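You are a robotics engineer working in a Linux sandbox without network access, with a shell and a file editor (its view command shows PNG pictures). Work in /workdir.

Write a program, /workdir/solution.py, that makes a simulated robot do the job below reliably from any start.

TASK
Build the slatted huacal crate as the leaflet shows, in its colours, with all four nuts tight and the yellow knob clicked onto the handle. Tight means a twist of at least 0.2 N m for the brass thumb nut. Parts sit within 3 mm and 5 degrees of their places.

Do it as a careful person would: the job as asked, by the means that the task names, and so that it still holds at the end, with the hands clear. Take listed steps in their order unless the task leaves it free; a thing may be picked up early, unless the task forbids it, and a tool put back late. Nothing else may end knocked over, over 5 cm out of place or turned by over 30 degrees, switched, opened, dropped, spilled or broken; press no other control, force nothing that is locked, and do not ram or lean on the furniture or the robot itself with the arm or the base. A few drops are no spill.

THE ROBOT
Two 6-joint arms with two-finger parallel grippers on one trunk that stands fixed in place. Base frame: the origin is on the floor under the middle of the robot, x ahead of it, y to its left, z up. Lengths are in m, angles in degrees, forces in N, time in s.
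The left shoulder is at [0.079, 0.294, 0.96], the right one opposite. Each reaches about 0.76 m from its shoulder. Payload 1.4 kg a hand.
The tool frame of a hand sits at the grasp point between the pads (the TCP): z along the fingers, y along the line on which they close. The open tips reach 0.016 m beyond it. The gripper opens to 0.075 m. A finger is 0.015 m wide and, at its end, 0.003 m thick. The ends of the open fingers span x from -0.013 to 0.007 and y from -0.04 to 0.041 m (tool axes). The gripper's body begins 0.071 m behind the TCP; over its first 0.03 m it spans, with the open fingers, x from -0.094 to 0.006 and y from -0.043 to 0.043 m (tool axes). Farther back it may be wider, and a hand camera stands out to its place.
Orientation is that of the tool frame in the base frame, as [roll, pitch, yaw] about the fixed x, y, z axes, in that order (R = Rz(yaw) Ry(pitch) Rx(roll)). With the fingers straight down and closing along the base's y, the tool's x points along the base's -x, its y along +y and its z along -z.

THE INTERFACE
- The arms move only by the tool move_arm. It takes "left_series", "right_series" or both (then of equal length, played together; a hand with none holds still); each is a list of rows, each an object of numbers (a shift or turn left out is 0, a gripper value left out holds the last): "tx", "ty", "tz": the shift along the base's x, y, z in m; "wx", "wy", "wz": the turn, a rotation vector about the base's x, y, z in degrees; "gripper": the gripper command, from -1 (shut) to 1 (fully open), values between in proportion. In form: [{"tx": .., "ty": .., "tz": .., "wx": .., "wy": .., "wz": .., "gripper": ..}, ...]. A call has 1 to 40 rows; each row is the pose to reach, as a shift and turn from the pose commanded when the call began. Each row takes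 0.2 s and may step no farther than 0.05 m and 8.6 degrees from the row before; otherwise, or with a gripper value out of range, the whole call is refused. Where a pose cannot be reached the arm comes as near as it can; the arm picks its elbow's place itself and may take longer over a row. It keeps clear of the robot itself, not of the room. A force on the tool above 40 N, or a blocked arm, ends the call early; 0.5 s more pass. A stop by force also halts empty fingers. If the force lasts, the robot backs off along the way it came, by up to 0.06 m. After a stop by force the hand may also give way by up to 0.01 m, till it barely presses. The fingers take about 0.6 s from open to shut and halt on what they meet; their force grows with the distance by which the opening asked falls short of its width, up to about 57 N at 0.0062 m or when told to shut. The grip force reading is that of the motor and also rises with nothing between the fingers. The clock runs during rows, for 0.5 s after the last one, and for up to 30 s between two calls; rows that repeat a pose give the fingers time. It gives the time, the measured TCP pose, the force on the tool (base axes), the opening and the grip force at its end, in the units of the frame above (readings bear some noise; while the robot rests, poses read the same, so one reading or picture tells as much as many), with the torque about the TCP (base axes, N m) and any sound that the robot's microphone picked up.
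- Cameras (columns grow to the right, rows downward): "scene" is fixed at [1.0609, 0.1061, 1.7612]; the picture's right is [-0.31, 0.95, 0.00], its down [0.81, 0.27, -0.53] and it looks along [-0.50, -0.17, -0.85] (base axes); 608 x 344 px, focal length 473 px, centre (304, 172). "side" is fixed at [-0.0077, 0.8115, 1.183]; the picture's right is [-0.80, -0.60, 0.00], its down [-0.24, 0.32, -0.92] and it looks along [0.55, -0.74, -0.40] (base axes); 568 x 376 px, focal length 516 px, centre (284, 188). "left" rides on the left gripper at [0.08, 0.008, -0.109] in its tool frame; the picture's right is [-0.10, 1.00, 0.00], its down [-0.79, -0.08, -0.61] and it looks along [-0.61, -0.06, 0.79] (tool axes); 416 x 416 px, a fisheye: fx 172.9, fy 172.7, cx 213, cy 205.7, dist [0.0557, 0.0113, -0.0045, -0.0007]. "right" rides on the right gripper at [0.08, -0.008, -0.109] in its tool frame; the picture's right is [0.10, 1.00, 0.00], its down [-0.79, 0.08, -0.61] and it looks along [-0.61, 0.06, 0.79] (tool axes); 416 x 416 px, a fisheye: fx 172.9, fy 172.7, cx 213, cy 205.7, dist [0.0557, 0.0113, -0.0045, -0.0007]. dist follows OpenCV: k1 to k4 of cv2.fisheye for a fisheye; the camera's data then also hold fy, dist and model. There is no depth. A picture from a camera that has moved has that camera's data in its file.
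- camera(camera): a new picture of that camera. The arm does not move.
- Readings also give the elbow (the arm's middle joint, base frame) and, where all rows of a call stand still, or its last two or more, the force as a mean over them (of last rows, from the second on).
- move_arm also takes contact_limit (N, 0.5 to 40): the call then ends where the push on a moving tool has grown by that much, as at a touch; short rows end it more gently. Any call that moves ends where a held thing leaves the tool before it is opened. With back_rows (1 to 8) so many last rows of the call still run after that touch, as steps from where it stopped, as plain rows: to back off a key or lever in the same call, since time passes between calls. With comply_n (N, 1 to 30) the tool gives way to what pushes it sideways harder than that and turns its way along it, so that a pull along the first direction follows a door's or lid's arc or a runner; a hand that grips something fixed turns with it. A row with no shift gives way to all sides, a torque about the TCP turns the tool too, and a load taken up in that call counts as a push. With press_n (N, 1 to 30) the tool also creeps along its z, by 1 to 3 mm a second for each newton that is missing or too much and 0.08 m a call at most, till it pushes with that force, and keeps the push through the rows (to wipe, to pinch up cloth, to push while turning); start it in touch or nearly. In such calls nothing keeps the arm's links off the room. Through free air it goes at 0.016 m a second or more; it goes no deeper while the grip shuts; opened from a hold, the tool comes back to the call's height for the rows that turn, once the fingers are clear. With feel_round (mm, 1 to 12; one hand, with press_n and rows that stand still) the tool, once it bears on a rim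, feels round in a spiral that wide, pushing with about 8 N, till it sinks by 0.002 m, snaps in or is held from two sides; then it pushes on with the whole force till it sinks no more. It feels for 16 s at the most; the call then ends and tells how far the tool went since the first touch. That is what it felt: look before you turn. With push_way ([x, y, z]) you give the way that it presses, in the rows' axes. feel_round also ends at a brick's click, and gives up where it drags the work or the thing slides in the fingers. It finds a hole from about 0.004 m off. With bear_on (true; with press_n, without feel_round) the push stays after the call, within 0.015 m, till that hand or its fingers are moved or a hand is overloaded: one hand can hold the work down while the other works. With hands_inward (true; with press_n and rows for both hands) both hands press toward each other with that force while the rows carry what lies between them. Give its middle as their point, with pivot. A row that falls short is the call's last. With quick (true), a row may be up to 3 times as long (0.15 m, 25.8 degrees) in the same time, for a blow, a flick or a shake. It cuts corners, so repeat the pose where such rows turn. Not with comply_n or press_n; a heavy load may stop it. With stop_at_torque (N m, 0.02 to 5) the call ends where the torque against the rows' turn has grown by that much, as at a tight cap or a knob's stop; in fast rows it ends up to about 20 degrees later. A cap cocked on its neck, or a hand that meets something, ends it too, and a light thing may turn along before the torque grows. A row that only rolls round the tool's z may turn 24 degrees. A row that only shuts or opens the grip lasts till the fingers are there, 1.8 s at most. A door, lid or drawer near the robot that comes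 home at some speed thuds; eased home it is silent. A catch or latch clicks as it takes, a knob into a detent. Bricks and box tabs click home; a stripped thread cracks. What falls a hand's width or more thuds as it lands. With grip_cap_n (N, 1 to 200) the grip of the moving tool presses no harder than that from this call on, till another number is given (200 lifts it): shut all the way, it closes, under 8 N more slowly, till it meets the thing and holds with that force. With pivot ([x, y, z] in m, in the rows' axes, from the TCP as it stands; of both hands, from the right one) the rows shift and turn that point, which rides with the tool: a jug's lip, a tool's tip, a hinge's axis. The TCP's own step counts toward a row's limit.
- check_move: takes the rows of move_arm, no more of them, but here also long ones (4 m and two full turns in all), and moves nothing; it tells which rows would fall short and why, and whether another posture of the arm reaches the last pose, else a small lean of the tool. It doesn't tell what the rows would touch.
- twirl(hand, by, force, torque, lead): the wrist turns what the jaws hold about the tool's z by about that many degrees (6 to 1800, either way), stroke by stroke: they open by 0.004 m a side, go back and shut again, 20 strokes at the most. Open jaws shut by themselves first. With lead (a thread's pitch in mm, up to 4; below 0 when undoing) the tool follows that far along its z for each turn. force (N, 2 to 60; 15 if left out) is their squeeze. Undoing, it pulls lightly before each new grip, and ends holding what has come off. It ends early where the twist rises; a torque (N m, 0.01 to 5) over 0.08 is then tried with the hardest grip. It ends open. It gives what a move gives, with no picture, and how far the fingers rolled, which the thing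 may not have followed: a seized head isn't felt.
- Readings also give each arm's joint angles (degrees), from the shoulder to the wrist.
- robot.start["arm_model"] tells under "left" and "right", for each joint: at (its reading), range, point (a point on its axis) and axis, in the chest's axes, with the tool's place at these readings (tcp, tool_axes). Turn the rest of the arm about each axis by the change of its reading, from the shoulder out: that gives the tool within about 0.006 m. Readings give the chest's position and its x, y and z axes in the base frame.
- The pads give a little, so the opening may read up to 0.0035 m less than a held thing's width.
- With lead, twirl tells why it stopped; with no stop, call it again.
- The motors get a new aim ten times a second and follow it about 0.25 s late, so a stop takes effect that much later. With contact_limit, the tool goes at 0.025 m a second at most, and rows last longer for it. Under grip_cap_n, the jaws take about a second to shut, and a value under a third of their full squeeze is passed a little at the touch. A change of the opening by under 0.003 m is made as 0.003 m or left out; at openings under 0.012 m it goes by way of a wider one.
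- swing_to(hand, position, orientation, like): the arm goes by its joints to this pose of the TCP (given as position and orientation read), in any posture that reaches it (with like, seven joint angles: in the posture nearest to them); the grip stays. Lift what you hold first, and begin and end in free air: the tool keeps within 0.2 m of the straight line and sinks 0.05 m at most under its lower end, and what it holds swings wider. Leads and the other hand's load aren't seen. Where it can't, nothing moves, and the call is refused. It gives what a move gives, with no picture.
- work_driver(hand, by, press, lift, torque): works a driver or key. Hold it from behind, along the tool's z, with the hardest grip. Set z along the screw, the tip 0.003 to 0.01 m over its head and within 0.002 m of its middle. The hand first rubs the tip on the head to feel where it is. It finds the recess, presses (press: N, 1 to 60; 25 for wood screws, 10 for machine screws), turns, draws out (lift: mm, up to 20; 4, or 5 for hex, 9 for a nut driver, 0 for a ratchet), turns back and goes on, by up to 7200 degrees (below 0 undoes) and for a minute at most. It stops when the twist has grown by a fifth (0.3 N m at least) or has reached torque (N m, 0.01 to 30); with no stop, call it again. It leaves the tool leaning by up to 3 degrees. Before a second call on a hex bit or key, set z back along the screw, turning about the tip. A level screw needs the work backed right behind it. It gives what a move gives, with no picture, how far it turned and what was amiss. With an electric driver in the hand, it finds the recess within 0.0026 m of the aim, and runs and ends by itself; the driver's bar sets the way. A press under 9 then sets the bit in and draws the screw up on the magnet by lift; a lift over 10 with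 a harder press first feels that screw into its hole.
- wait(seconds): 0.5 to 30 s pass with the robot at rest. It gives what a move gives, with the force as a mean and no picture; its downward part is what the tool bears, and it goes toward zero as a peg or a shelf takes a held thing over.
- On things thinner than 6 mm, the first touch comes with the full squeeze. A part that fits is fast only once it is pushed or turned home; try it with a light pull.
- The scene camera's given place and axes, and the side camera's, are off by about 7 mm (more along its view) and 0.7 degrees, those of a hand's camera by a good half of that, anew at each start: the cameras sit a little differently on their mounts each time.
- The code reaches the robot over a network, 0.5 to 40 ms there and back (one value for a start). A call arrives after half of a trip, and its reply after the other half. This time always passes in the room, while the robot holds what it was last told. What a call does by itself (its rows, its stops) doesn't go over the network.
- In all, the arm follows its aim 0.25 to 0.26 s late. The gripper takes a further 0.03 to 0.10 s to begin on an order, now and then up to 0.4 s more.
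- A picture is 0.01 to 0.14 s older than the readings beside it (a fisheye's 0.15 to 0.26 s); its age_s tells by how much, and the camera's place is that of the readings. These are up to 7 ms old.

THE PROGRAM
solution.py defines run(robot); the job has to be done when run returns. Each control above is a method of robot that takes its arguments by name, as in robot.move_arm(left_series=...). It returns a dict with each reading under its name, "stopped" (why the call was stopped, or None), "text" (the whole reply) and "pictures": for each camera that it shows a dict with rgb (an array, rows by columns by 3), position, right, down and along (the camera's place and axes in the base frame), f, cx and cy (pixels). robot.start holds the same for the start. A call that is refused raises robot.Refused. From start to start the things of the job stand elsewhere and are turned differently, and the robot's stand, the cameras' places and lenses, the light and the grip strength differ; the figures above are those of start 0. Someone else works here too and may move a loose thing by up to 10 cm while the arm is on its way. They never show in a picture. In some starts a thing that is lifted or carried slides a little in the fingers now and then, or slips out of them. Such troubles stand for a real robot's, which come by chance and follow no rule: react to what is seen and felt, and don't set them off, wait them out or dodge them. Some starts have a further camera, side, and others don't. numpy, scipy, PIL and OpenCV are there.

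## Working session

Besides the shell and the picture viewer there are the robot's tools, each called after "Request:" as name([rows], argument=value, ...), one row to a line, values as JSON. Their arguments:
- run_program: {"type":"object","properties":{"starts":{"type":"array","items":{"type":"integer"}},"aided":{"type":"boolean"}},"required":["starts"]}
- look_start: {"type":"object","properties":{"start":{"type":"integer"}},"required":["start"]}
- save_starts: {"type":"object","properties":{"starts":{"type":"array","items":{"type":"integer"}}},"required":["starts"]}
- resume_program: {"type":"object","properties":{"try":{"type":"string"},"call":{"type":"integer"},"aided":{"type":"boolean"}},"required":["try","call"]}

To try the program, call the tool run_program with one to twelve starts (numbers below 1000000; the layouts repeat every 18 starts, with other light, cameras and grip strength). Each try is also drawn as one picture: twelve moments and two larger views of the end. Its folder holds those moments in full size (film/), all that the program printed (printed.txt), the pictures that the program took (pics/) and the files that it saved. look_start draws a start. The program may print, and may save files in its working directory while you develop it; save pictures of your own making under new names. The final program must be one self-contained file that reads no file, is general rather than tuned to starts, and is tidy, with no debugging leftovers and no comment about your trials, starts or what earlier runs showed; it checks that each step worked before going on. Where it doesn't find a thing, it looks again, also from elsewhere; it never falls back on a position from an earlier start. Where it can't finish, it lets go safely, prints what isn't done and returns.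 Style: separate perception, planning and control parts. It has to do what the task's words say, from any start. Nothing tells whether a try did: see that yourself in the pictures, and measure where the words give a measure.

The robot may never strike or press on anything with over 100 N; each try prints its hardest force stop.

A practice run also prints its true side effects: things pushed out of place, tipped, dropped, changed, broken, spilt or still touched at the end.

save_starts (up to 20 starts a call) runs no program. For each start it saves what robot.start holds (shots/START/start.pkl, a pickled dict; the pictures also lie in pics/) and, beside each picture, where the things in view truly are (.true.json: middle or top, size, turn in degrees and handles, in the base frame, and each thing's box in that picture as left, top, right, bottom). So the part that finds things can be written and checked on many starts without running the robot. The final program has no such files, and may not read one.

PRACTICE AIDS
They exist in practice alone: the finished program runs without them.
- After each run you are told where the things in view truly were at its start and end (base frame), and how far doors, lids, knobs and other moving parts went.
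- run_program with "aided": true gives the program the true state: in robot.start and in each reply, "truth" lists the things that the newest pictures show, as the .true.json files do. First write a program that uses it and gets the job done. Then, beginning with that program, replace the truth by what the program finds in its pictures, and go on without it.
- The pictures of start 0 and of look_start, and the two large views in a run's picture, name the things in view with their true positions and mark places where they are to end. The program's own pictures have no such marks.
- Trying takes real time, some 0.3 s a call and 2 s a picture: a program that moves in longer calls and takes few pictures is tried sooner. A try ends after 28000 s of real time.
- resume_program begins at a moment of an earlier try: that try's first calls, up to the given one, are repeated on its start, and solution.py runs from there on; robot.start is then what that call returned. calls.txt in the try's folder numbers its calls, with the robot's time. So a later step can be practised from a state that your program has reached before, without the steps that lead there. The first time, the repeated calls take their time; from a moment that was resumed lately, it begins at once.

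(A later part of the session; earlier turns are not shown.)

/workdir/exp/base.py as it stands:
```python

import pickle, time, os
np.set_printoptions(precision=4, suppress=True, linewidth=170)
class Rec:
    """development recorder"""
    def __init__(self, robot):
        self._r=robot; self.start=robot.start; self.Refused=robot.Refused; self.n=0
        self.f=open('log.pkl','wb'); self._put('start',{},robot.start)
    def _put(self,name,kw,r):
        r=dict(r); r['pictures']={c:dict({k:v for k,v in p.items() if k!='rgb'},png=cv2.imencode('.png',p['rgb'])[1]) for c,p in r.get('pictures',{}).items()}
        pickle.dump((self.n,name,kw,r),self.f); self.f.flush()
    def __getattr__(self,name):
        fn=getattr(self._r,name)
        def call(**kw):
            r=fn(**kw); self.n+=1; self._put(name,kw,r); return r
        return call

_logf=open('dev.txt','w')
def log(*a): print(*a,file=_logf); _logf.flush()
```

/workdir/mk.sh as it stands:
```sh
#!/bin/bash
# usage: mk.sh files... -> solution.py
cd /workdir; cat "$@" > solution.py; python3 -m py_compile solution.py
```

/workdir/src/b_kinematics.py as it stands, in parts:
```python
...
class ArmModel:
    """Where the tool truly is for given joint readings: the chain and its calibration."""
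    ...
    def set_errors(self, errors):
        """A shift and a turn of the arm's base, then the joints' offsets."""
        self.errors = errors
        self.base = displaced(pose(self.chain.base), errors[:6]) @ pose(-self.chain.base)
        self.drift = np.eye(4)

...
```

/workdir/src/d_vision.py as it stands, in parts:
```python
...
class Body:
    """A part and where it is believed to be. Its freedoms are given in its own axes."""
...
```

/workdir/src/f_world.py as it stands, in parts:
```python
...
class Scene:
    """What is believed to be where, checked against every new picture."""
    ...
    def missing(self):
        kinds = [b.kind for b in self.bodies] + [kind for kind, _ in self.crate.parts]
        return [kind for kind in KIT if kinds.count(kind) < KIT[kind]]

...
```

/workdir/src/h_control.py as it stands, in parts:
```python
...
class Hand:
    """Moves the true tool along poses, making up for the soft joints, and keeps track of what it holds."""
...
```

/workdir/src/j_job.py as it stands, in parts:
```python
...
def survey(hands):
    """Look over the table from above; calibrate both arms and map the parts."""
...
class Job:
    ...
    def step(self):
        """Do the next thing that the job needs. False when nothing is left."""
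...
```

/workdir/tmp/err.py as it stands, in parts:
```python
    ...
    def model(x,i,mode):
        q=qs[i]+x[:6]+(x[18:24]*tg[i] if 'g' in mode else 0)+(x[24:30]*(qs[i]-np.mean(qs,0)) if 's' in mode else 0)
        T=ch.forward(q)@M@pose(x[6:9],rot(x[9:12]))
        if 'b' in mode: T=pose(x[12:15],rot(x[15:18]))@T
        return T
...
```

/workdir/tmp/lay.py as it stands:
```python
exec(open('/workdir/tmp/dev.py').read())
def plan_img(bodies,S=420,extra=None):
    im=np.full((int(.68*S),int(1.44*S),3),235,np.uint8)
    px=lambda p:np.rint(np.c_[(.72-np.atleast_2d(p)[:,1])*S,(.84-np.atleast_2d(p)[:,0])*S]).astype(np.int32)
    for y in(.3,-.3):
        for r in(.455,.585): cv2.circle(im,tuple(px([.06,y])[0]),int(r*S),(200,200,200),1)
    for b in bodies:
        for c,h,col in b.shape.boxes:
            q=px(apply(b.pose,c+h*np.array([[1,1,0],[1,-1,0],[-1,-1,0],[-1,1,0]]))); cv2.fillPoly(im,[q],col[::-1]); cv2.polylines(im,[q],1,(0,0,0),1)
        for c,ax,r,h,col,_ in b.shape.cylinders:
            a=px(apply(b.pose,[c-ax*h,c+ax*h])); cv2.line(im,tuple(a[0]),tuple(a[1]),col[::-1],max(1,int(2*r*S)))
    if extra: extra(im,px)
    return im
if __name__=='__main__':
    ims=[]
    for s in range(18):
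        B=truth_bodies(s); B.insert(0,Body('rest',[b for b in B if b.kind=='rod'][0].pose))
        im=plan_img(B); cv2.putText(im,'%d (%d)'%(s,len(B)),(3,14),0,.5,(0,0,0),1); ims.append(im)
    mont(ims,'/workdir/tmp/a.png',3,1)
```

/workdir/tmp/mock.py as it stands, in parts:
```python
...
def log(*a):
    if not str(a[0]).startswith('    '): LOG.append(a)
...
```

```bash
cd /workdir; cat src/h_control.py src/i_skills.py src/j_job.py
```

```text
# --------------------------------------------------------------------------------------
# Control: one arm
# --------------------------------------------------------------------------------------

FULL_OPENING = 0.075


class Hand:
    """Moves the true tool along poses, making up for the soft joints, and keeps track of what it holds."""

    def __init__(self, robot, side):
        self.robot, self.side, self.model = robot, side, ArmModel(side)
        self.reading = robot.start
        self.aim = self._read_pose()
        self.lag = np.zeros(6)
        self.mount = camera_mount(View(robot.start['pictures'][side]), self.aim, self.opening)
        self.load = []

    def _read_pose(self):
        turn = Rotation.from_euler('xyz', self.reading[self.side + '_orientation'], degrees=True)
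        return pose(self.reading[self.side + '_position'], turn.as_matrix())

    @property
    def joints(self):
        return self.model.chain.inverse(self._read_pose())

    @property
    def tool(self):
        return self.model.tool(self.joints)

    @property
    def opening(self):
        return self.reading[self.side + '_grip_width']

    def view(self):
        view = View(self.robot.camera(camera=self.side)['pictures'][self.side])
        view.pose = self.tool @ self.mount
        hide_gripper(view, self.tool, self.opening)
        return view

    def take_reading(self, reading, aim=None):
        """Without an aim, the call has ended somewhere on its way and the arm rests there."""
        self.reading = reading
        self.aim = displaced(self._read_pose(), self.lag) if aim is None else aim
        self.carry(self.load)

    def carry(self, load):
        """The bodies that go with the tool, each with its pose in the tool's frame; the gripped one first."""
        self.load = load
        for body, hold in load:
            body.pose = self.tool @ hold

    @property
    def hold(self):
        return self.load[0][1]

    def correct(self, change):
        self.model.drift = change @ self.model.drift
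        self.carry(self.load)

    def _send(self, aims, opening=None, **options):
        rows = []
        for aim in aims:
            step = difference(self.aim, aim)
            rows.append(dict(zip(('tx', 'ty', 'tz', 'wx', 'wy', 'wz'), np.r_[step[:3], np.degrees(step[3:])].tolist())))
            if opening is not None:
                rows[-1]['gripper'] = float(np.clip(2 * opening / FULL_OPENING - 1, -1, 1))
        reading = self.robot.move_arm(**{self.side + '_series': rows}, **options)
        complete = not reading['stopped'] and 'as far as the arm can' not in reading['text']
        self.take_reading(reading, aims[-1] if complete else None)
        return complete

    def _nominal(self, T):
        q = self.model.joints(T)
        if np.isnan(q).any():
            raise Setback('a pose is out of reach')
        return self.model.chain.forward(q)

    def follow(self, poses, touching=False, **options):
        """One row for each pose. What a free move ends short by is added to the next ones."""
        aims = [self.aim]
        for T in poses:
            aims += list(line(aims[-1], displaced(self._nominal(T), self.lag), 0.048, math.radians(8.4)))
        for first in range(1, len(aims), 20):
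            if not self._send(aims[first:first + 20], **options):
                return False
        if not touching:
            self.lag += 0.7 * difference(self._read_pose(), self._nominal(poses[-1]))
        return True

    def must_follow(self, poses, **options):
        if not self.follow(poses, **options):
            raise Setback(f'the {self.side} arm was stopped: {self.reading["stopped"] or "out of reach"}')

    def move(self, T, pace=0.02, **options):
        self.must_follow([*line(self.tool, T, pace, 5 * pace), T], **options)

    def settle(self, T, tolerance=0.001, tries=4):
        for _ in range(tries):
            error = difference(self.tool, T)
            if np.linalg.norm(error[:3]) < tolerance and np.linalg.norm(error[3:]) < 8 * tolerance:
                return
            self.must_follow([T, T])

    def grip(self, opening, force=200):
        self._send([self.aim], opening, grip_cap_n=force)
        if opening == 0:
            self._send([self.aim] * 2)


# --------------------------------------------------------------------------------------
# Control: handling parts
# --------------------------------------------------------------------------------------

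PARK = ((0.26, 0.44, 0.97), 25, 8)


def mirrored(hand, position, heading, lean):
    """A pose that is given for the left hand, for either hand."""
    sign = hand.model.sign
    return hand_pose(np.array(position) * (1, sign, 1), heading * sign, lean)


def has_moved(before, body):
    step = difference(before, body.pose)
    return np.linalg.norm(step[:3]) > 0.012 or np.linalg.norm(step[3:]) > 0.12


class Worker:
    """Single moves with the hands, each guided and checked by the hand's camera."""

    def __init__(self, hands, scene):
        self.hands, self.scene = hands, scene
        self.away = []

    def room(self, hand):
        return Room(self.scene, [body for body, _ in hand.load])

    def travel(self, hand, goal, opening=None):
        for other in [h for h in self.away if h is not hand]:
            self.park(other)
        self.away = [hand]
        self.go(hand, goal, opening)

    def go(self, hand, goal, opening=None):
        corners = [hand.tool] + plan_route(hand, self.room(hand), goal, max(hand.opening, opening or 0))
        poses = []
        for A, B in zip(corners, corners[1:]):
            if np.abs(A - B).max() > 1e-6:
                poses += [*hand.model.swing(A, B, 0.03 if hand.load else 0.04), B]
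        hand.must_follow(poses or [goal], opening=opening)

    def park(self, hand):
        self.go(hand, mirrored(hand, *PARK))
        self.away = [h for h in self.away if h is not hand]

    def watch(self, hand, body):
        """Look, and give up the step if the body isn't where it was planned for."""
        before = body.pose.copy()
        view = self.scene.look(hand, body)
        if body not in self.scene.bodies or has_moved(before, body):
            raise Setback(f'the {body.kind} part is not where it was')
        return view

    def close_in(self, hand, body, grasp, opening):
        """Bring the fingers to a tool pose that is given in the body's frame."""
        self.travel(hand, backed(body.pose @ grasp, HOVER), opening)
        self.watch(hand, body)
        hand.move(backed(body.pose @ grasp, 0.02))
        hand.settle(backed(body.pose @ grasp, 0.02), 0.002, 1)
        self.watch(hand, body)
        hand.settle(backed(body.pose @ grasp, 0.018), 0.0012, 3)
        hand.move(backed(body.pose @ grasp, 0.002), 0.007)
        hand.settle(body.pose @ grasp, 0.0012, 2)

    def withdraw(self, hand, distance=HOVER):
        hand.move(backed(hand.tool, distance), 0.015)

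    def pick(self, hand, body, grasp):
        T, width = GRASPS[body.kind].poses[grasp], GRASPS[body.kind].widths[grasp]
        load = [body] + [b for b in self.scene.of_kind('rod') if body.kind == 'rest' and lies_on(b, body)]
        wide = Room(self.scene, load).fits_hand(np.array([backed(body.pose @ T, d) for d in (0, 0.015, 0.03)]), width + PLAY_WIDE).all()
        log('pick', hand.side, body.kind, body.position.round(3), 'grasp', apply(T, PAD)[0].round(3), np.degrees(np.arccos(-T[2, 2])).round(), wide, 't', hand.reading['time_s'])  # dev
        self.close_in(hand, body, T, width + (PLAY_WIDE if wide else PLAY_NARROW))
        log('    at', (own_step(body.pose @ T, hand.tool)[:3] * 1e3).round(1))  # dev
        hand.grip(0)
        log('    width', hand.opening, width)  # dev
        if not -0.006 < hand.opening - width < 0.003:
            hand.grip(width + PLAY_WIDE)
            self.withdraw(hand)
            self.scene.look(hand, body)
            raise Setback(f'the grasp on the {body.kind} part failed')
        hold = pose((0, -(inv(hand.tool) @ body.pose)[1, 3], 0)) @ inv(hand.tool) @ body.pose if body.kind in ROUND else inv(T)
        hand.carry([(b, hold @ inv(body.pose) @ b.pose) for b in load])
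        hand.move(shifted(hand.tool, 0.016 * UP), 0.006)
        self.withdraw(hand, 0.03)

    def let_go(self, hand, play=PLAY_NARROW):
        hand.carry([])
        hand.grip(hand.opening + play + 0.002)

    def put(self, hand, goal):
        body = hand.load[0][0]
        log('put', hand.side, body.kind, goal[:3, 3].round(3), np.degrees(yaw_of(goal)).round())  # dev
        self.travel(hand, backed(goal @ inv(hand.hold), HOVER))
        self.scene.look(hand)
        T = goal @ inv(hand.hold)
        hand.move(shifted(T, 0.012 * UP), 0.012)
        hand.settle(shifted(T, 0.006 * UP), 0.002, 2)
        hand.move(shifted(T, -0.002 * UP), 0.003, touching=True)
        self.let_go(hand)
        for carried in [body] + [b for b in self.scene.loose if b is not body and lies_on(b, body)]:
            carried.pose = pose(np.r_[carried.position[:2], goal[2, 3]], rot_z(yaw_of(carried.pose)))
        self.withdraw(hand)
        self.watch(hand, body)

    def pull_floor(self, hand, T, shift, outcome):
        crate = self.scene.crate
        log('pull', hand.side, T[:3, 3].round(3), shift, 'from', state_of(crate.pose), 'to', outcome, 't', hand.reading['time_s'])  # dev
        self.close_in(hand, crate, inv(crate.pose) @ T, 0.032)
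        hand.grip(0, 15)
        if hand.opening > 0.002:
            hand.move(shifted(hand.tool, shift), 0.012)
            crate.pose = pose_of(outcome)
        hand.grip(0.032)
        self.withdraw(hand, 0.06)
        self.scene.look(hand, crate)
        log('    now', state_of(crate.pose))  # dev

    def drag(self, hand, body, T, shift, outcome):
        """Pull a slat over the table with the shut fingertips pressed into one of its holes."""
        log('drag', hand.side, body.kind, T[:3, 3].round(3), shift, 'from', state_of(body.pose), 'to', outcome, 't', hand.reading['time_s'])  # dev
        self.close_in(hand, body, inv(body.pose) @ T, 0.0)
        pressed = shifted(hand.tool, -0.012 * UP)
        hand.must_follow([*line(hand.tool, pressed, 0.004, 1), *line(pressed, shifted(pressed, shift), 0.01, 1)], touching=True)
        body.pose = pose_of(outcome)
        hand.move(shifted(hand.tool, HOVER * UP), 0.015)
        self.scene.look(hand, body)
        log('    now', state_of(body.pose))  # dev

    # ---- slats onto the posts ----

    def hole_offsets(self, body, place):
        """Where the slat's holes are, at its underside, from where they belong (in the base's axes)."""
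        holes = np.array([centre * (1, 1, 0) for centre, axis, _ in body.shape.holes if axis[2]])
        return apply(body.pose, holes) - apply(self.scene.crate.pose @ place, holes)

    def thread(self, hand, place):
        """Set the held slat on two posts and lead it down to its place."""
        crate, body = self.scene.crate, hand.load[0][0]
        top = POST_TOP - place[2, 3]

        def tool_at(lift):
            return shifted(crate.pose @ place, lift * UP) @ inv(hand.hold)

        log('thread', hand.side, body.kind, place[:3, 3], 't', hand.reading['time_s'])  # dev
        self.travel(hand, tool_at(top + 0.022))
        self.watch(hand, crate)
        for attempt in range(4):
            for gap in (0.008, 0.004, 0.003, 0.003, 0.003, 0.003):
                hand.must_follow([tool_at(top + gap)] * 2)
                hand.settle(tool_at(top + gap), 0.0008, 2)
                self.watch(hand, crate)
                offsets = self.hole_offsets(body, place)
                log('    over', ((offsets - top * UP) * 1e3).round(1).ravel())  # dev
                if gap < 0.005 and np.linalg.norm(offsets[:, :2], axis=1).max() < 0.0008:
                    break
            hand.must_follow([tool_at(top + gap) for gap in (0.001, -0.001, -0.003, -0.006, -0.009, -0.012, -0.012)], touching=True)
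            self.scene.look(hand, crate)
            offsets = self.hole_offsets(body, place)
            log('    down', attempt, ((offsets - top * UP) * 1e3).round(1).ravel())  # dev
            if offsets[:, 2].max() < top - 0.004 and np.abs(offsets[:, :2]).max() < 0.003:
                break
            hand.move(shifted(hand.tool, (top + 0.008 - offsets[:, 2].min()) * UP), 0.006)
            self.scene.look(hand, crate)
        else:
            raise Setback('a slat would not go on the posts')
        drop, _ = lowest_release(hand.model, self.room(hand), crate.pose @ place, inv(hand.hold), hand.opening + 0.002)
        hand.move(tool_at(drop + 0.004), 0.01)
        hand.move(tool_at(drop - 0.001), 0.003, touching=True)
        log('    led', drop, (self.hole_offsets(body, place) * 1e3).round(1).ravel())  # dev
        self.let_go(hand)
        hand.move(shifted(hand.tool, (top + 0.012 - drop) * UP), 0.02)
        self.scene.loose.remove(body)
        crate.add(body.kind, place)
        self.scene.look(hand, crate)


def lies_on(rod, rest):
    if (rod.kind, rest.kind) != ('rod', 'rest'):
        return False
    offset = apply(inv(rest.pose), rod.position)
    return abs(offset[0]) < 0.05 and abs(offset[1]) < 0.008


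# --------------------------------------------------------------------------------------
# The job
# --------------------------------------------------------------------------------------

SURVEY = (((0.33, 0.45, 0.95), 75, 10), ((0.52, 0.50, 0.93), 15, 35), ((0.55, 0.27, 0.93), 10, 35),
          ((0.48, 0.08, 0.95), -25, 28), ((0.32, 0.08, 0.95), -85, 10), ((0.36, 0.28, 0.93), -50, 5), PARK)


def take_shots(hands, poses):
    shots = []
    for hand in hands:
        for spec in poses:
            T = mirrored(hand, *spec)
            hand.follow([*hand.model.swing(hand.tool, T, 0.04), T], opening=0)
            shots.append(Shot(hand))
    return shots


def survey(hands):
    """Look over the table from above; calibrate both arms and map the parts."""
    shots = take_shots(hands, SURVEY)
    rough = [(shot, slats) for shot in shots for slats in [rough_slats(shot.view)] if slats]
    Calibration(hands, [shot for shot, _ in rough]).by_edges([slats for _, slats in rough], (7, 6, 4, 3, 2, 1.5))
    calibration = Calibration(hands, shots)
    for shot, T in zip(shots, calibration.cameras(calibration.errors)):
        shot.view.pose = T
        shot.found = find(shot.view, KIT)
    for gate in (0, 0.02, 0.01):
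        calibration.by_pairs(gate)
    bodies = [body.may_slide(0.01, 0.05) for body in merge_findings(shots)]
    calibration.by_edges([[b for b in bodies if np.linalg.norm(b.position - shot.view.pose[:3, 3]) < 0.5] for shot in shots], (6, 4, 3, 2, 1.5))
    return Scene(bodies, *table_maps([shot.view for shot in shots], bodies))


def area_of(states, outline, margin):
    area = np.zeros(MAP_SIZE, np.uint8)
    for points in placed(np.asarray(states), outline):
        cv2.fillConvexPoly(area, cv2.convexHull(np.column_stack(cells(points)[::-1]).astype(np.int32)), 1)
    return cv2.dilate(area, disc(margin)) > 0


class Job:
    """Decides on the next step from what is known to be done."""

    def __init__(self, hands, scene):
        self.hands, self.scene, self.worker = hands, scene, Worker(hands, scene)
        near_edge = MAP_CORNER[0] + MAP_CELL * scene.table[:, cells((0, 0))[1]].argmax()
        self.station = np.array([max(0.37, near_edge + 0.08), 0.0, math.pi / 2])

    def usual_takers(self, body):
        grasps, change = GRASPS[body.kind], np.eye(4)
        if body.kind == 'rest':
            grasps, change = GRASPS['rod'], inv(body.pose) @ self.scene.of_kind('rod')[0].pose
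        return [(hand, change @ grasps.poses[g], grasps.widths[g]) for hand in self.hands for g in np.argsort(grasps.costs)[:4]]

    def shift(self, body, wanted, reserved, ledges=()):
        """Move a part to a better spot; False if there is no way to."""
        relay = plan_relay(self.scene, self.hands, body, wanted, reserved, ledges)
        if relay:
            hand, grasp, spot = relay
            self.worker.pick(hand, body, grasp)
            self.worker.put(hand, spot)
            return True
        drag = plan_finger_drag(self.scene, self.hands, body) if body.kind in LAYERS else None
        if drag:
            self.worker.drag(drag[0], body, *drag[1:])
        return bool(drag)

    def bring_floor(self):
        """Clear one part out of the floor's way, or pull the floor nearer to its station. False once it is there."""
        scene, state = self.scene, state_of(self.scene.crate.pose)
        pull, passed = None, [state]
        if station_miss(state, self.station) > 1:
            for strokes in plan_floor_strokes(scene, self.hands, self.station)[:40]:
                pull = plan_post_pull(scene, self.hands, *strokes[0])
                if pull:
                    passed = np.vstack([states for _, _, states in strokes])
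                    break
            else:
                raise Setback('the floor is out of reach')
        around = area_of([self.station], DECK_OUTLINE, 0.02)
        in_the_way = around | area_of(passed, DECK_OUTLINE, 0.003)
        reserved = area_of(np.vstack([passed, np.linspace(state, self.station, 8)]), DECK_OUTLINE, 0.045)
        blockers = [b for b in scene.loose if in_the_way[cells(apply(b.pose, b.shape.edges[:, :3]))].any()]
        blockers = [next((rest for rest in scene.of_kind('rest') if lies_on(b, rest)), b) for b in blockers]
        for body in sorted(dict.fromkeys(blockers), key=lambda b: (b.kind != 'rest', b.position[0])):
            if self.shift(body, self.usual_takers(body), reserved):
                return True
            log('  cannot shift', body.kind)  # dev
        if pull:
            self.worker.pull_floor(*pull, np.r_[strokes[0][1], 0], strokes[0][2][-1])
        return bool(pull)

    def fetch(self, kind, options, ledges=()):
        """Pick up a part for the cheapest of the options (cost, hand, grasp, place) and return hand and place.

        Where none can be had so, bring one nearer and return None."""
        scene, grasps = self.scene, GRASPS[kind]
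        bodies = scene.of_kind(kind)
        if not bodies or not options:
            raise Setback(f'there is no {kind} part to be had')
        costs = {(hand, body): pick_costs(hand, scene, body) for hand in self.hands for body in bodies}
        _, body, (_, hand, grasp, place) = min(((o[0] + costs[o[1], b][o[2]], b, o) for o in options for b in bodies), key=lambda c: c[0])
        if np.isfinite(costs[hand, body][grasp]):
            self.worker.pick(hand, body, grasp)
            return hand, place
        best = sorted(options, key=lambda o: o[0] + grasps.costs[o[2]])
        wanted = [(h, grasps.poses[g], grasps.widths[g]) for hand in self.hands for _, h, g, _ in [o for o in best if o[1] is hand][:6]]
        reserved = area_of([state_of(scene.crate.pose)], DECK_OUTLINE, 0.02)
        for body in sorted(bodies, key=lambda b: min(hand.model.distance(b.position) for hand in self.hands)):
            if self.shift(body, wanted, reserved, ledges):
                return None
        raise Setback(f'no {kind} part is within reach')

    def add_slat(self, kind, places):
        crate, grasps, room = self.scene.crate, GRASPS[kind], Room(self.scene)
        options = [(lowest_release(hand.model, room, crate.pose @ place, grasps.poses[g], grasps.widths[g])[1], hand, g, place)
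                   for hand in self.hands for place in places for g in np.flatnonzero(grasps.costs < 0.8)]
        taken = self.fetch(kind, [option for option in options if np.isfinite(option[0])])
        if taken:
            self.worker.thread(*taken)

    def step(self):
        """Do the next thing that the job needs. False when nothing is left."""
        crate = self.scene.crate
        if not crate.parts and self.bring_floor():
            return True
        for layer, kind in enumerate(LAYERS):
            places = crate.free(slat_places(layer))
            if places:
                self.add_slat(kind, places + [T @ HALF_TURN for T in places])
                return True
        return False
```

```bash
cd /workdir; cat tmp/dev.py; cat tmp/mock.py; cat runs/008_start0/calls.txt | head -20; ls runs/008_start0
```

```text
import pickle, glob, json, sys, time, os
os.environ.setdefault('OPENBLAS_NUM_THREADS','1')
for f in sorted(glob.glob('/workdir/src/[a-z]_*.py')): exec(compile(open(f).read(),f,'exec'))
sys.path.insert(0,'/workdir/tmp'); from mont import mont
np.set_printoptions(precision=3,suppress=True,linewidth=170)
def load(run):
    out=[]; f=open(f'/workdir/runs/{run}/log.pkl','rb')
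    while True:
        try: out.append(pickle.load(f))
        except EOFError: break
    files=sorted(glob.glob(f'/workdir/runs/{run}/pics/*.png')); cams={}
    for p in files: cams.setdefault(p.split('_')[-1][:-4],[]).append(p)
    last=None
    for e in out:
        n,name,kw,r=e[:4]
        if 'left_position' in r: last=r
        r['last']=last
        for c,p in r.get('pictures',{}).items():
            if 'png' in p: p['rgb']=cv2.imdecode(p['png'],1)
            else: p['file']=cams[c].pop(0); p['rgb']=cv2.imread(p['file'])[...,::-1]
    return out
def rp(r,side): return pose(r[side+'_position'],Rotation.from_euler('xyz',r[side+'_orientation'],degrees=True).as_matrix())
def truth_bodies(s):
    th={}
    for f in glob.glob(f'/workdir/shots/{s%18}/pics/*.true.json'):
        for t in json.load(open(f))['things']: th[(t['name'],tuple(t['centre']))]=t
    out=[]
    for t in th.values():
        k={'huacal':'floor','wooden':'rod'}.get(t['name'].split()[0],t['name'].split()[0]); yaw=t['yaw']-(90 if k=='rod' else 0)
        out.append(Body(k,pose([*t['centre'][:2],TABLE_Z],rot_z(np.radians(yaw)))))
    return out
def draw(view,E,s=3,box=None):
    im=cv2.resize(np.clip(view.rgb[...,::-1],0,255).astype(np.uint8),None,fx=s,fy=s,interpolation=cv2.INTER_CUBIC)
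    if E is not None and len(E.owner):
        uv=view.pixels(E.points()); m=np.abs(E.equations()[0]) if hasattr(E,'found') else np.zeros(len(uv))
        for i,p in enumerate(uv):
            ok=(E.found[i] and m[i]<1) if hasattr(E,'found') else True
            cv2.circle(im,tuple(np.rint(((p+.5)*s-.5)*4).astype(int)),4,(255,0,255) if ok else (0,255,255),-1,cv2.LINE_AA,2)
    if box: im=im[int(box[1]*s):int(box[3]*s),int(box[0]*s):int(box[2]*s)]
    return im
def crude_mask(v):
    dark=(v.rgb.max(2)<75)&(np.ptp(v.rgb,axis=2)<22); dark[:172]=0; dark[:, :90]=0; dark[:,345:]=0
    dark=cv2.morphologyEx(dark.astype(np.uint8),cv2.MORPH_OPEN,np.ones((3,3))); dark[272:,90:345]=1
    v.usable[cv2.dilate(dark,np.ones((5,5)))>0]=0
exec(open('/workdir/tmp/dev.py').read())
LOG=[]
def log(*a):
    if not str(a[0]).startswith('    '): LOG.append(a)
class MH(Hand):
    def __init__(s,side):
        s.side=side; s.model=ArmModel(side); s.load=[]; s.lag=np.zeros(6); s.reading={'time_s':0,'stopped':None}; s.w=0; s.aim=None; s.robot=None
    def _read_pose(s): return s.aim
    opening=property(lambda s:s.w)
    def _send(s,aims,opening=None,**kw):
        for a in aims:
            if s.model.chain.margin(s.model.chain.inverse(a))<-.1: LOG.append(('LIMIT',np.degrees(s.model.chain.inverse(a)).round()))
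        s.aim=aims[-1]; s.reading['time_s']+=len(aims)*.2+.5; s.carry(s.load)
        if opening is not None: s.w=opening or (getattr(s,'next_w',0) if 'grip_cap_n' in kw else 0)
        return True
class MW(Worker):
    def pick(s,hand,body,g): hand.next_w=GRASPS[body.kind].widths[g]-.002; super().pick(hand,body,g)
    def pull_floor(s,hand,*a): hand.next_w=.006; super().pull_floor(hand,*a)
Scene.look=lambda s,h,f=None:None
def scene_of(s):
    d=pickle.load(open('/workdir/tmp/scenes.pkl','rb'))[s]; H=[MH('left'),MH('right')]
    for h,e in zip(H,d['errors']): h.model.set_errors(e); h.aim=h._nominal(mirrored(h,*PARK))
    return Scene([Body(k,T) for k,T in d['bodies']],d['table'],d['other']),H
def brief(a):
    if a[0]=='pick': return '%s:%s(%d,%d)'%(a[1][0],a[2],a[5]*1e3,a[6])
    if a[0]=='put': return '>%.2f,%.2f'%tuple(a[3][:2])
    if a[0]=='pull': return 'PULL%s%d'%(a[1][0],np.linalg.norm(a[3])*100)
    if a[0]=='drag': return 'DRAG%s-%s%d'%(a[1][0],a[2],np.linalg.norm(a[4])*100)
    if a[0]=='thread': return '#'
    return ' '.join(map(str,a))
if __name__=='__main__':
    exec(open('/workdir/tmp/lay.py').read().split("if __name__")[0].split('\n',1)[1]); ims=[]
    for s in map(int,sys.argv[1:]):
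        sc,H=scene_of(s); J=Job(H,sc); J.worker=MW(H,sc); LOG.clear(); t=time.time(); ims.append(plan_img(sc.bodies)); shown=False
        try:
            for k in range(60):
                if not J.step(): break
                if sc.crate.parts and not shown: ims.append(plan_img(sc.bodies)); shown=True
        except Setback as e: LOG.append(('SETBACK',e))
        if not shown: ims.append(plan_img(sc.bodies))
        ims.append(plan_img(sc.bodies))
        print(s,'cpu %.0f robot %.0f'%(time.time()-t,sum(h.reading['time_s'] for h in H)),' '.join(map(brief,LOG)))
    mont(ims,'/workdir/tmp/a.png',3,.8)
1 1.3 s move_arm
2 2.2 s move_arm
3 5.8 s move_arm
4 5.8 s camera
5 8.2 s move_arm
6 8.2 s camera
7 10.2 s move_arm
8 10.2 s camera
9 12.1 s move_arm
10 12.2 s camera
11 14.5 s move_arm
12 14.5 s camera
13 16.5 s move_arm
14 16.5 s camera
15 19.1 s move_arm
16 19.1 s camera
17 20.2 s move_arm
18 21.2 s move_arm
19 24.3 s move_arm
20 24.3 s camera
calls.txt
dev.txt
film
film.png
log.pkl
pics
printed.txt
solution.py
```

```bash
cd /workdir; cat > exp/run.py <<'EOF'

import traceback, glob
def dump_state(job, robot):
    sc = job.scene; B = sc.bodies
    d = dict(hands=[dict(errors=h.model.errors, drift=h.model.drift, lag=h.lag, mount=h.mount, aim=h.aim, reading={k: v for k, v in h.reading.items() if k != 'pictures'},
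                         load=[(B.index(b), T) for b, T in h.load]) for h in job.hands],
             bodies=[(b.kind, b.pose) for b in B], parts=sc.crate.parts, table=np.packbits(sc.table), clutter=np.packbits(sc.clutter),
             away=[h.side for h in job.worker.away],
             extra={k: v for k, v in vars(job).items() if k not in ('hands', 'scene', 'worker')})
    pickle.dump(d, open('state_%d.pkl' % robot.n, 'wb'))
def load_state(robot, path):
    d = pickle.load(open(path, 'rb')); hands = []
    un = lambda a: np.unpackbits(a).reshape(MAP_SIZE) > 0
    sc = Scene([Body(k, T) for k, T in d['bodies']], un(d['table']), un(d['clutter']))
    for k, T in d['parts']: sc.crate.add(k, T)
    for side, s in zip(('left', 'right'), d['hands']):
        h = Hand.__new__(Hand); h.robot, h.side, h.model = robot, side, ArmModel(side)
        h.model.set_errors(s['errors']); h.model.drift = s['drift']; h.lag, h.mount, h.aim, h.reading = s['lag'], s['mount'], s['aim'], s['reading']
        h.load = [(sc.bodies[i], T) for i, T in s['load']]; hands.append(h)
    job = Job(hands, sc); job.worker.away = [h for h in hands if h.side in d['away']]
    vars(job).update(d['extra'])
    return job
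def resumed(robot):
    if not RESUME or robot.start['time_s'] < 1: return None
    s = os.path.basename(os.getcwd()).split('_start')[-1].split('_')[0]
    for run_, n in RESUME:
        if run_.split('_start')[-1].split('_')[0] == s or len(RESUME) == 1:
            robot.n = n
            return load_state(robot, '/workdir/runs/%s/state_%d.pkl' % (run_, n))
def run(robot):
    robot = Rec(robot)
    job = resumed(robot)
    if job is None:
        hands = [Hand(robot, s) for s in ('left', 'right')]
        job = Job(hands, survey(hands))
        log('missing', job.scene.missing(), 'station', job.station)
    bad = 0
    for k in range(STEPS):
        dump_state(job, robot); log('== step', k, 'call', robot.n, 'cpu', round(time.process_time()))
        try:
            if not job.step(): break
        except Setback as e:
            log('SETBACK', e); print('setback', robot.n, e); bad += 1
            if bad > MAXBAD or any(h.load for h in job.hands): break
        except Exception:
            log(traceback.format_exc()); print(traceback.format_exc()[-600:]); break
    dump_state(job, robot); log('== end call', robot.n)
    print('parts', len(job.scene.crate.parts), 'calls', robot.n)
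EOF
cat > exp/e6.py <<'EOF'
RESUME=[]; STEPS=12; MAXBAD=2
EOF
./mk.sh src/[a-j]_*.py exp/base.py exp/run.py exp/e6.py; python tmp/mock.py 0 1 9 11 15
```

```text
0 cpu 20 robot 483 r:rest(70,18) >0.40,-0.60 l:nut(0,0) >0.40,0.30 l:red(-47,45) >0.38,0.46 PULLr16 PULLr16 PULLr4 r:short(0,25) # r:short(0,25) # l:red(-5,18) # l:red(-5,18) # r:short(0,18) # r:short(0,25) # l:white(-5,18) # l:white(-5,18) # r:short(0,32) # r:short(0,39) # l:green(-5,18) # l:green(-5,18) # r:blue(0,18) # r:blue(0,39) #
1 cpu 19 robot 470 r:rest(70,45) >0.46,-0.40 l:nut(0,0) >0.48,0.20 l:red(-5,25) >0.58,0.16 PULLl6 PULLr4 r:short(0,25) # r:short(0,25) # l:red(-5,18) # l:red(-19,25) # r:short(0,18) # r:short(0,25) # l:white(5,18) # l:white(-5,18) # r:short(0,39) # r:short(-28,45) # l:green(-5,18) # l:green(-5,18) # r:blue(0,18) # r:blue(0,25) #
9 cpu 17 robot 455 r:rest(-70,10) >0.40,-0.44 l:nut(0,0) >0.40,0.30 PULLr9 PULLl16 r:short(0,25) # r:short(0,25) # l:red(5,18) # l:red(-5,18) # r:short(0,18) # r:short(0,25) # l:white(-5,18) # l:white(-5,18) # r:short(0,18) # r:short(0,39) # l:green(-5,18) # l:green(5,25) # r:blue(0,18) # r:blue(0,25) #
11 cpu 21 robot 533 r:rest(-70,18) >0.38,-0.34 r:short(0,18) >0.36,-0.26 l:blue(0,25) >0.36,0.30 r:red(-19,45) >0.42,-0.48 l:white(-5,32) >0.56,0.64 PULLl16 PULLl16 PULLl12 r:short(0,25) # r:short(0,25) # l:red(-5,18) # r:red(-5,18) # r:short(0,18) # r:short(-65,32) # l:white(-5,32) # l:white(-5,39) # r:short(0,39) # r:short(0,39) # l:green(-5,18) # l:green(-5,25) # l:blue(0,18) # r:blue(0,18) #
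15 cpu 19 robot 503 r:rest(-70,18) >0.60,-0.38 r:short(0,18) >0.40,-0.32 r:blue(0,18) >0.42,-0.46 PULLl12 PULLl9 PULLl2 r:short(0,25) # r:short(0,25) # l:red(-5,18) # l:red(-5,18) # r:short(0,18) # r:short(14,32) # l:white(5,18) # l:white(-5,18) # r:short(0,39) # r:short(14,25) # l:green(-5,18) # l:green(-5,18) # r:blue(0,18) # r:blue(0,25) #
```

Request:
run_program(starts=[1,9], aided=true)

```text
start 1: the program ran to its end; ended at 348 s after 288 calls; force stops 0; side effects: hu slat11 is still touched; picture: runs/009_start1/film.png
truly, at the start (base frame, m): huacal floor middle [0.43, -0.036, 0.803], turned -88.0 degrees; short slat middle [0.547, -0.049, 0.747], turned 89.0 degrees; short slat middle [0.527, -0.292, 0.747], turned -6.0 degrees; red slat middle [0.596, 0.294, 0.747], turned -1.0 degrees; red slat middle [0.511, 0.118, 0.747], turned -179.0 degrees; short slat middle [0.515, -0.205, 0.747], turned -24.0 degrees; short slat middle [0.558, -0.47, 0.747], turned 23.0 degrees; white slat middle [0.241, -0.002, 0.747], turned 87.0 degrees; white slat middle [0.346, 0.318, 0.747], turned 7.0 degrees; short slat middle [0.303, -0.457, 0.747], turned -104.0 degrees; short slat middle [0.542, -0.593, 0.747], turned 32.0 degrees; green slat middle [0.515, 0.412, 0.747], turned 4.0 degrees; green slat middle [0.413, 0.236, 0.747], turned -1.0 degrees; blue handle end middle [0.276, -0.273, 0.773], turned 146.0 degrees; blue handle end middle [0.381, -0.306, 0.773], turned -83.0 degrees; wooden handle rod middle [0.309, -0.051, 0.758], turned -180.0 degrees
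truly, at the end (base frame, m): huacal floor middle [0.378, -0.01, 0.803], turned -92.0 degrees; short slat middle [0.547, -0.049, 0.747], turned 89.0 degrees; short slat middle [0.381, 0.086, 0.763], turned -3.0 degrees; red slat middle [0.316, -0.008, 0.777], turned -93.0 degrees; red slat middle [0.487, 0.003, 0.984], turned 86.0 degrees; short slat middle [0.374, -0.105, 0.763], turned -2.0 degrees; short slat middle [0.558, -0.47, 0.747], turned 23.0 degrees; white slat middle [0.241, -0.002, 0.747], turned 87.0 degrees; white slat middle [0.346, 0.318, 0.747], turned 7.0 degrees; short slat middle [0.303, -0.457, 0.747], turned -104.0 degrees; short slat middle [0.542, -0.593, 0.747], turned 32.0 degrees; green slat middle [0.515, 0.412, 0.747], turned 4.0 degrees; green slat middle [0.413, 0.236, 0.747], turned -1.0 degrees; blue handle end middle [0.276, -0.273, 0.773], turned 146.0 degrees; blue handle end middle [0.381, -0.306, 0.773], turned -83.0 degrees; wooden handle rod middle [0.449, -0.412, 0.758], turned 118.0 degrees
setback 210 the red part is not where it was
setback 288 a pose is out of reach
parts 3 calls 288

start 9: the program ran to its end; ended at 224 s after 164 calls; force stops 0; side effects: hu slat20 is still touched; picture: runs/009_start9/film.png
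truly, at the start (base frame, m): huacal floor middle [0.537, -0.002, 0.803], turned 43.0 degrees; short slat middle [0.549, -0.172, 0.747], turned -2.0 degrees; short slat middle [0.554, -0.23, 0.747], turned -2.0 degrees; red slat middle [0.584, 0.317, 0.747], turned 4.0 degrees; red slat middle [0.529, 0.166, 0.747], turned -3.0 degrees; short slat middle [0.557, -0.28, 0.747], turned -3.0 degrees; short slat middle [0.537, -0.329, 0.747], turned 5.0 degrees; white slat middle [0.515, 0.218, 0.747], turned 0.0 degrees; white slat middle [0.545, 0.419, 0.747], turned 5.0 degrees; short slat middle [0.659, -0.413, 0.747], turned -176.0 degrees; short slat middle [0.478, -0.403, 0.747], turned -15.0 degrees; green slat middle [0.572, 0.52, 0.747], turned 162.0 degrees; green slat middle [0.537, 0.265, 0.747], turned 2.0 degrees; blue handle end middle [0.413, -0.257, 0.773], turned -105.0 degrees; blue handle end middle [0.346, -0.216, 0.773], turned 98.0 degrees; wooden handle rod middle [0.356, 0.092, 0.758], turned -172.0 degrees
truly, at the end (base frame, m): huacal floor middle [0.383, 0.002, 0.803], turned 88.0 degrees; short slat middle [0.549, -0.172, 0.747], turned -2.0 degrees; short slat middle [0.554, -0.23, 0.747], turned -2.0 degrees; red slat middle [0.584, 0.317, 0.747], turned 4.0 degrees; red slat middle [0.529, 0.166, 0.747], turned -3.0 degrees; short slat middle [0.385, 0.098, 0.86], turned -2.0 degrees; short slat middle [0.537, -0.329, 0.747], turned 5.0 degrees; white slat middle [0.515, 0.218, 0.747], turned 0.0 degrees; white slat middle [0.545, 0.419, 0.747], turned 5.0 degrees; short slat middle [0.659, -0.413, 0.747], turned -176.0 degrees; short slat middle [0.478, -0.403, 0.747], turned -15.0 degrees; green slat middle [0.572, 0.52,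 0.747], turned 162.0 degrees; green slat middle [0.537, 0.265, 0.747], turned 2.0 degrees; blue handle end middle [0.413, -0.257, 0.773], turned -105.0 degrees; blue handle end middle [0.346, -0.216, 0.773], turned 98.0 degrees; wooden handle rod middle [0.358, -0.423, 0.758], turned 44.0 degrees
setback 164 the right arm was stopped: stopped in row 1 (right hand): the arm was blocked; the commanded pose is now the measured one
parts 0 calls 164
```

```bash
cd /workdir; cat runs/009_start1/dev.txt | cut -c1-170
```

```text
missing [] station [0.37   0.     1.5708]
== step 0 call 28 cpu 16
pick right rest [ 0.312 -0.045  0.74 ] grasp 0.07 45.0 True t 33.8
    look 30 [-1.9 -0.1 -0.5] 0.2 flo187/240 *res72/84
    look 32 [ 0.1 -0.1  0. ] 0.15 flo137/178 rod8/43 *res63/81
    at [-0.2 -1.1  0.5]
    width 0.0393 0.04
put right rest [ 0.46 -0.4   0.74] 30.0
    look 44 [ 0.3 -0.3  0.2] 0.2 
      load 33/56 [0.1 0.1 0.4] [-0.  -0.   0.2]
    look 51 [1.1 0.1 1. ] 0.14 flo76/129 *res74/84
== step 1 call 51 cpu 18
pick left nut [0.367 0.123 0.74 ] grasp 0.0 0.0 True t 17.7
    look 54 [-2.2  0.2  0.4] 0.18 flo264/306 *nut49/53
    look 57 [-0.1  0.   0.3] 0.16 flo225/266 *nut50/54
    at [0.  0.  1.1]
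    width 0.0237 0.026
put left nut [0.38 0.2  0.74] 0.0
    look 67 [ 0.5 -0.2  0.6] 0.17 flo186/230
      load 13/36 [ 1.4  0.7 -1.2] [ 2.9 -7.3 -0.1]
    look 73 [-0.  -0.1  0.6] 0.14 flo170/222 *nut49/53
== step 2 call 73 cpu 20
pick left red [0.509 0.129 0.74 ] grasp -0.005 25.0 True t 104.3
    look 75 [-0.1 -0.1 -1.1] 0.29 flo160/212 *red136/136
    look 77 [-0.6  0.2 -0.2] 0.03 flo137/187 *red136/136
    at [-0.8 -0.4  0.4]
    width 0.021 0.022
put left red [0.58 0.16 0.74] -75.0
    look 89 [-1.5  0.7 -0.2] 0.43 flo268/354
      load 88/94 [-0.3 -0.  -0.4] [0.  0.1 0.2]
    look 96 [ 0.1 -0.9  0.8] 0.08 flo228/293 *red117/117
== step 3 call 96 cpu 22
pull right [ 0.498 -0.119  0.818] [-0.052  0.03   0.   ] from [ 0.431  -0.0277  1.622 ] to [0.392  0.0105 1.4862] t 82.9
    look 100 [-0.9 -0.5 -1. ] 0.18 *flo321/392
    look 102 [-0.2 -0.1 -0.1] 0.09 *flo291/358
    look 113 [-0.3 -0.2 -0.1] 0.11 *flo327/400
    now [0.4012 0.0033 1.5043]
== step 4 call 113 cpu 23
pull right [ 0.333 -0.087  0.818] [-0.0217 -0.0125  0.    ] from [0.4012 0.0033 1.5043] to [ 0.3836 -0.0125  1.4581] t 156.2
    look 115 [ 0.4  0.6 -0.4] 0.22 *flo297/365
    look 118 [-0.2 -0.  -0.1] 0.16 *flo264/347
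    look 130 [-0.9 -0.1  0.1] 0.22 *flo279/356
    now [ 0.3883 -0.008   1.4819]
== step 5 call 130 cpu 24
pull left [0.335 0.092 0.818] [-0.0241  0.0065  0.    ] from [ 0.3883 -0.008   1.4819] to [0.3727 0.0035 1.5692] t 138.5
    look 133 [ 0.6  1.9 -0.4] 0.35 *flo324/370
    look 136 [ 0.1 -0.3  0.6] 0.11 *flo288/343
    look 144 [ 0.7 -0.3 -0.5] 0.12 *flo308/355
    now [ 0.3778 -0.0029  1.5535]
== step 6 call 144 cpu 26
pick right short [ 0.52  -0.193  0.74 ] grasp 0.0 25.0 True t 178.8
    look 147 [ 1.3 -0.4 -2.2] 0.28 flo35/54 *sho109/110
    look 150 [-0.  -0.8 -0.4] 0.28 flo20/26 *sho108/110 blu10/46
    at [-1.6  0.5 -0.3]
    width 0.021 0.022
thread right short [-0.095  0.     0.015] t 211.6
    look 160 [0.3 0.4 1.4] 0.26 *flo278/334
      load 65/70 [ 1.1 -0.1 -0.6] [ 0.1 -0.1 -0. ]
    look 164 [ 0.8 -0.  -0.2] 0.15 *flo277/334
      load 65/70 [ 0.2 -0.   0.1] [ 0. -0. -0.]
    over [-1.3  0.8  8.9 -1.3  1.5  8.8]
    look 167 [0.1 0.2 0. ] 0.08 *flo278/332
      load 65/70 [0.2 0.  0.1] [ 0.1 -0.1  0.1]
    over [-0.6 -0.1  4.6 -0.6 -0.2  4.5]
    look 169 [-0.3 -0.5  0.2] 0.11 *flo269/329
      load 69/70 [-0.1 -0.  -0. ] [-0.   0.1 -0. ]
    down 0 [  0.8  -0.  -11.7   0.8  -0.2 -11.8]
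    led 0.009000000000000001 [-0.  -0.3  7.3 -0.  -0.3  6.7]
    look 174 [-0.5 -0.3  0.2] 0.03 *flo355/415
== step 7 call 174 cpu 28
pick right short [ 0.534 -0.28   0.74 ] grasp 0.0 25.0 True t 228.1
    look 176 [-0.8  0.6 -0.9] 0.14 flo0/0 *sho109/110
    look 178 [ 0.3 -0.4 -0.4] 0.11 flo0/0 *sho110/110
    at [-0.7  0.3 -0.8]
    width 0.021 0.022
thread right short [0.095 0.    0.015] t 241.8
    look 188 [-2.3 -0.6  2.1] 0.47 *flo316/363
      load 66/72 [ 0.5 -0.1 -1.2] [0.  0.1 0. ]
    look 192 [-0.6  0.5  0.1] 0.16 *flo305/352
      load 63/71 [0.1 0.  0. ] [ 0. -0.  0.]
    over [-0.  -1.   7.4 -0.  -0.8  7. ]
    look 196 [ 0.   0.1 -0.2] 0.05 *flo300/335
      load 63/71 [0.1 0.  0. ] [ 0.  -0.  -0.1]
    over [0.6 1.5 3.1 0.6 0.8 3.5]
    look 200 [ 0.  -0.5 -0.1] 0.04 *flo263/292
      load 62/70 [-0.1 -0.  -0. ] [-0.  0.  0.]
    over [0.  0.3 1.2 0.1 0.3 1.3]
    look 202 [0.1 0.  0.1] 0.05 *flo259/282
      load 62/70 [-0.2 -0.  -0.2] [-0.   0.1 -0.1]
    down 0 [  0.5   0.6 -10.2   0.6   0.4  -9.6]
    led 0.012 [ 0.8  1.  13.1  1.   0.7 14.1]
    look 207 [-0.4 -0.6  0.3] 0.14 *flo275/298
== step 8 call 207 cpu 30
pick left red [0.59  0.308 0.74 ] grasp -0.005 18.0 True t 198.1
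    look 210 [-1.3 -0.4 -1. ] 0.23 flo0/0 *red0/136
      refound red [0.6317 0.3188 0.74  ]
SETBACK the red part is not where it was
== step 9 call 210 cpu 31
pick left red [0.632 0.319 0.74 ] grasp -0.033 18.0 True t 272.7
    look 212 [-0.8  1.1  0.1] 0.1 flo0/0 *red65/115
    look 215 [ 0.1 -0.1  0.3] 0.1 flo0/0 *red86/131
    at [-0.7  0.3 -0.7]
    width 0.021 0.022
thread left red [0.    0.062 0.029] t 286.3
    look 227 [ 0.4 -0.5 -1.1] 0.3 *flo325/353
      load 54/55 [15.9 -0.   1.4] [ 0.  -1.1 -0.2]
    look 231 [-0.6 -0.   1.1] 0.19 *flo339/376
      load 51/54 [ 0.5 -0.1  0.1] [ 0.  -0.5  0.1]
    over [-1.2 -1.2  5.9 -1.  -1.2  5.1]
    look 235 [ 0.3 -0.4 -0.6] 0.13 *flo334/377
      load 44/55 [-0.5  0.1  0.4] [-0.   0.2 -0. ]
    over [0.5 0.7 5.8 1.  0.7 5.8]
    look 238 [ 0.5 -0.3 -0.1] 0.07 *flo330/373
      load 51/54 [-0.4  0.1  0.4] [-0.  0. -0.]
    over [1.1 0.5 4.1 1.3 0.5 3.5]
    look 242 [-0.1  0.3 -0.2] 0.06 *flo335/375
      load 53/54 [ 0.6 -0.1 -0.4] [ 0.1 -0.3  0.1]
    over [ 0.2 -0.6  2.1 -1.2 -0.6  1.3]
    look 244 [ 0.1 -0.2  0.3] 0.06 *flo334/375
      load 46/54 [-0.   0.1  0.2] [-0.  -0.1  0. ]
    over [ 0.  -0.6  2.6  0.2 -0.6  2. ]
    look 246 [ 0.3  0.1 -0.3] 0.11 *flo324/365
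      load 46/54 [ 0.1 -0.  -0. ] [ 0. -0.  0.]
    down 0 [ 0.2 -1.1 -8.3  0.3 -1.1 -8.9]
    led 0.0 [-0.1 -0.9  3.4  0.3 -0.9  2.2]
    look 251 [-1.1 -0.3  0.5] 0.1 *flo364/474
== step 10 call 251 cpu 34
pick left red [0.581 0.162 0.74 ] grasp -0.033 25.0 True t 313.2
    look 253 [ 0.4 -0.3 -0.3] 0.05 flo312/430 *red136/136
    look 256 [ 1.2 -0.5 -0.6] 0.12 flo223/297 *red136/136
    at [-1.2  0.3  0.8]
    width 0.021 0.022
thread left red [ 0.    -0.062  0.029] t 329.8
    look 268 [-1.2  1.8  0. ] 0.13 *flo231/334
      load 84/85 [-1.5  0.   0. ] [0.  0.1 0.3]
    look 272 [-0.6 -0.2 -0.2] 0.06 *flo217/321
      load 65/67 [-0.5 -0.1  0.3] [ 0.   0.1 -0. ]
    over [ 0.5 -1.3  7.5  0.5  0.6  8.6]
    look 276 [-0.6  0.8  1.4] 0.15 *flo199/290
      load 37/40 [-0.1 -0.1 -0. ] [ 0.   0.2 -0. ]
    over [ 1.1 -7.   4.7  0.   1.1  4.6]
    look 280 [ 0.4 -0.4 -0.1] 0.11 *flo134/153
      load 13/20 [16.3  0.4 -0.3] [ 0.  -2.5 -0.1]
    over [  9.8 -36.5  13.4   3.   -3.4   0.2]
    look 284 [ 0.1 -1.6  0.6] 0.33 *flo31/47
      load 2/5 [-11.9  -1.2   0.2] [-0.  -1.3 -0.1]
    over [ 40.  -81.9  34.   -4.1  74.7  14.5]
    look 288 [-0.3  0.1  0.2] 0.08 *flo0/0
      load 0/0 [0. 0. 0.] [0. 0. 0.]
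    over [ 549.2 -816.9  287.2 -427.1  704.7  -71.8]
SETBACK a pose is out of reach
== end call 288
```

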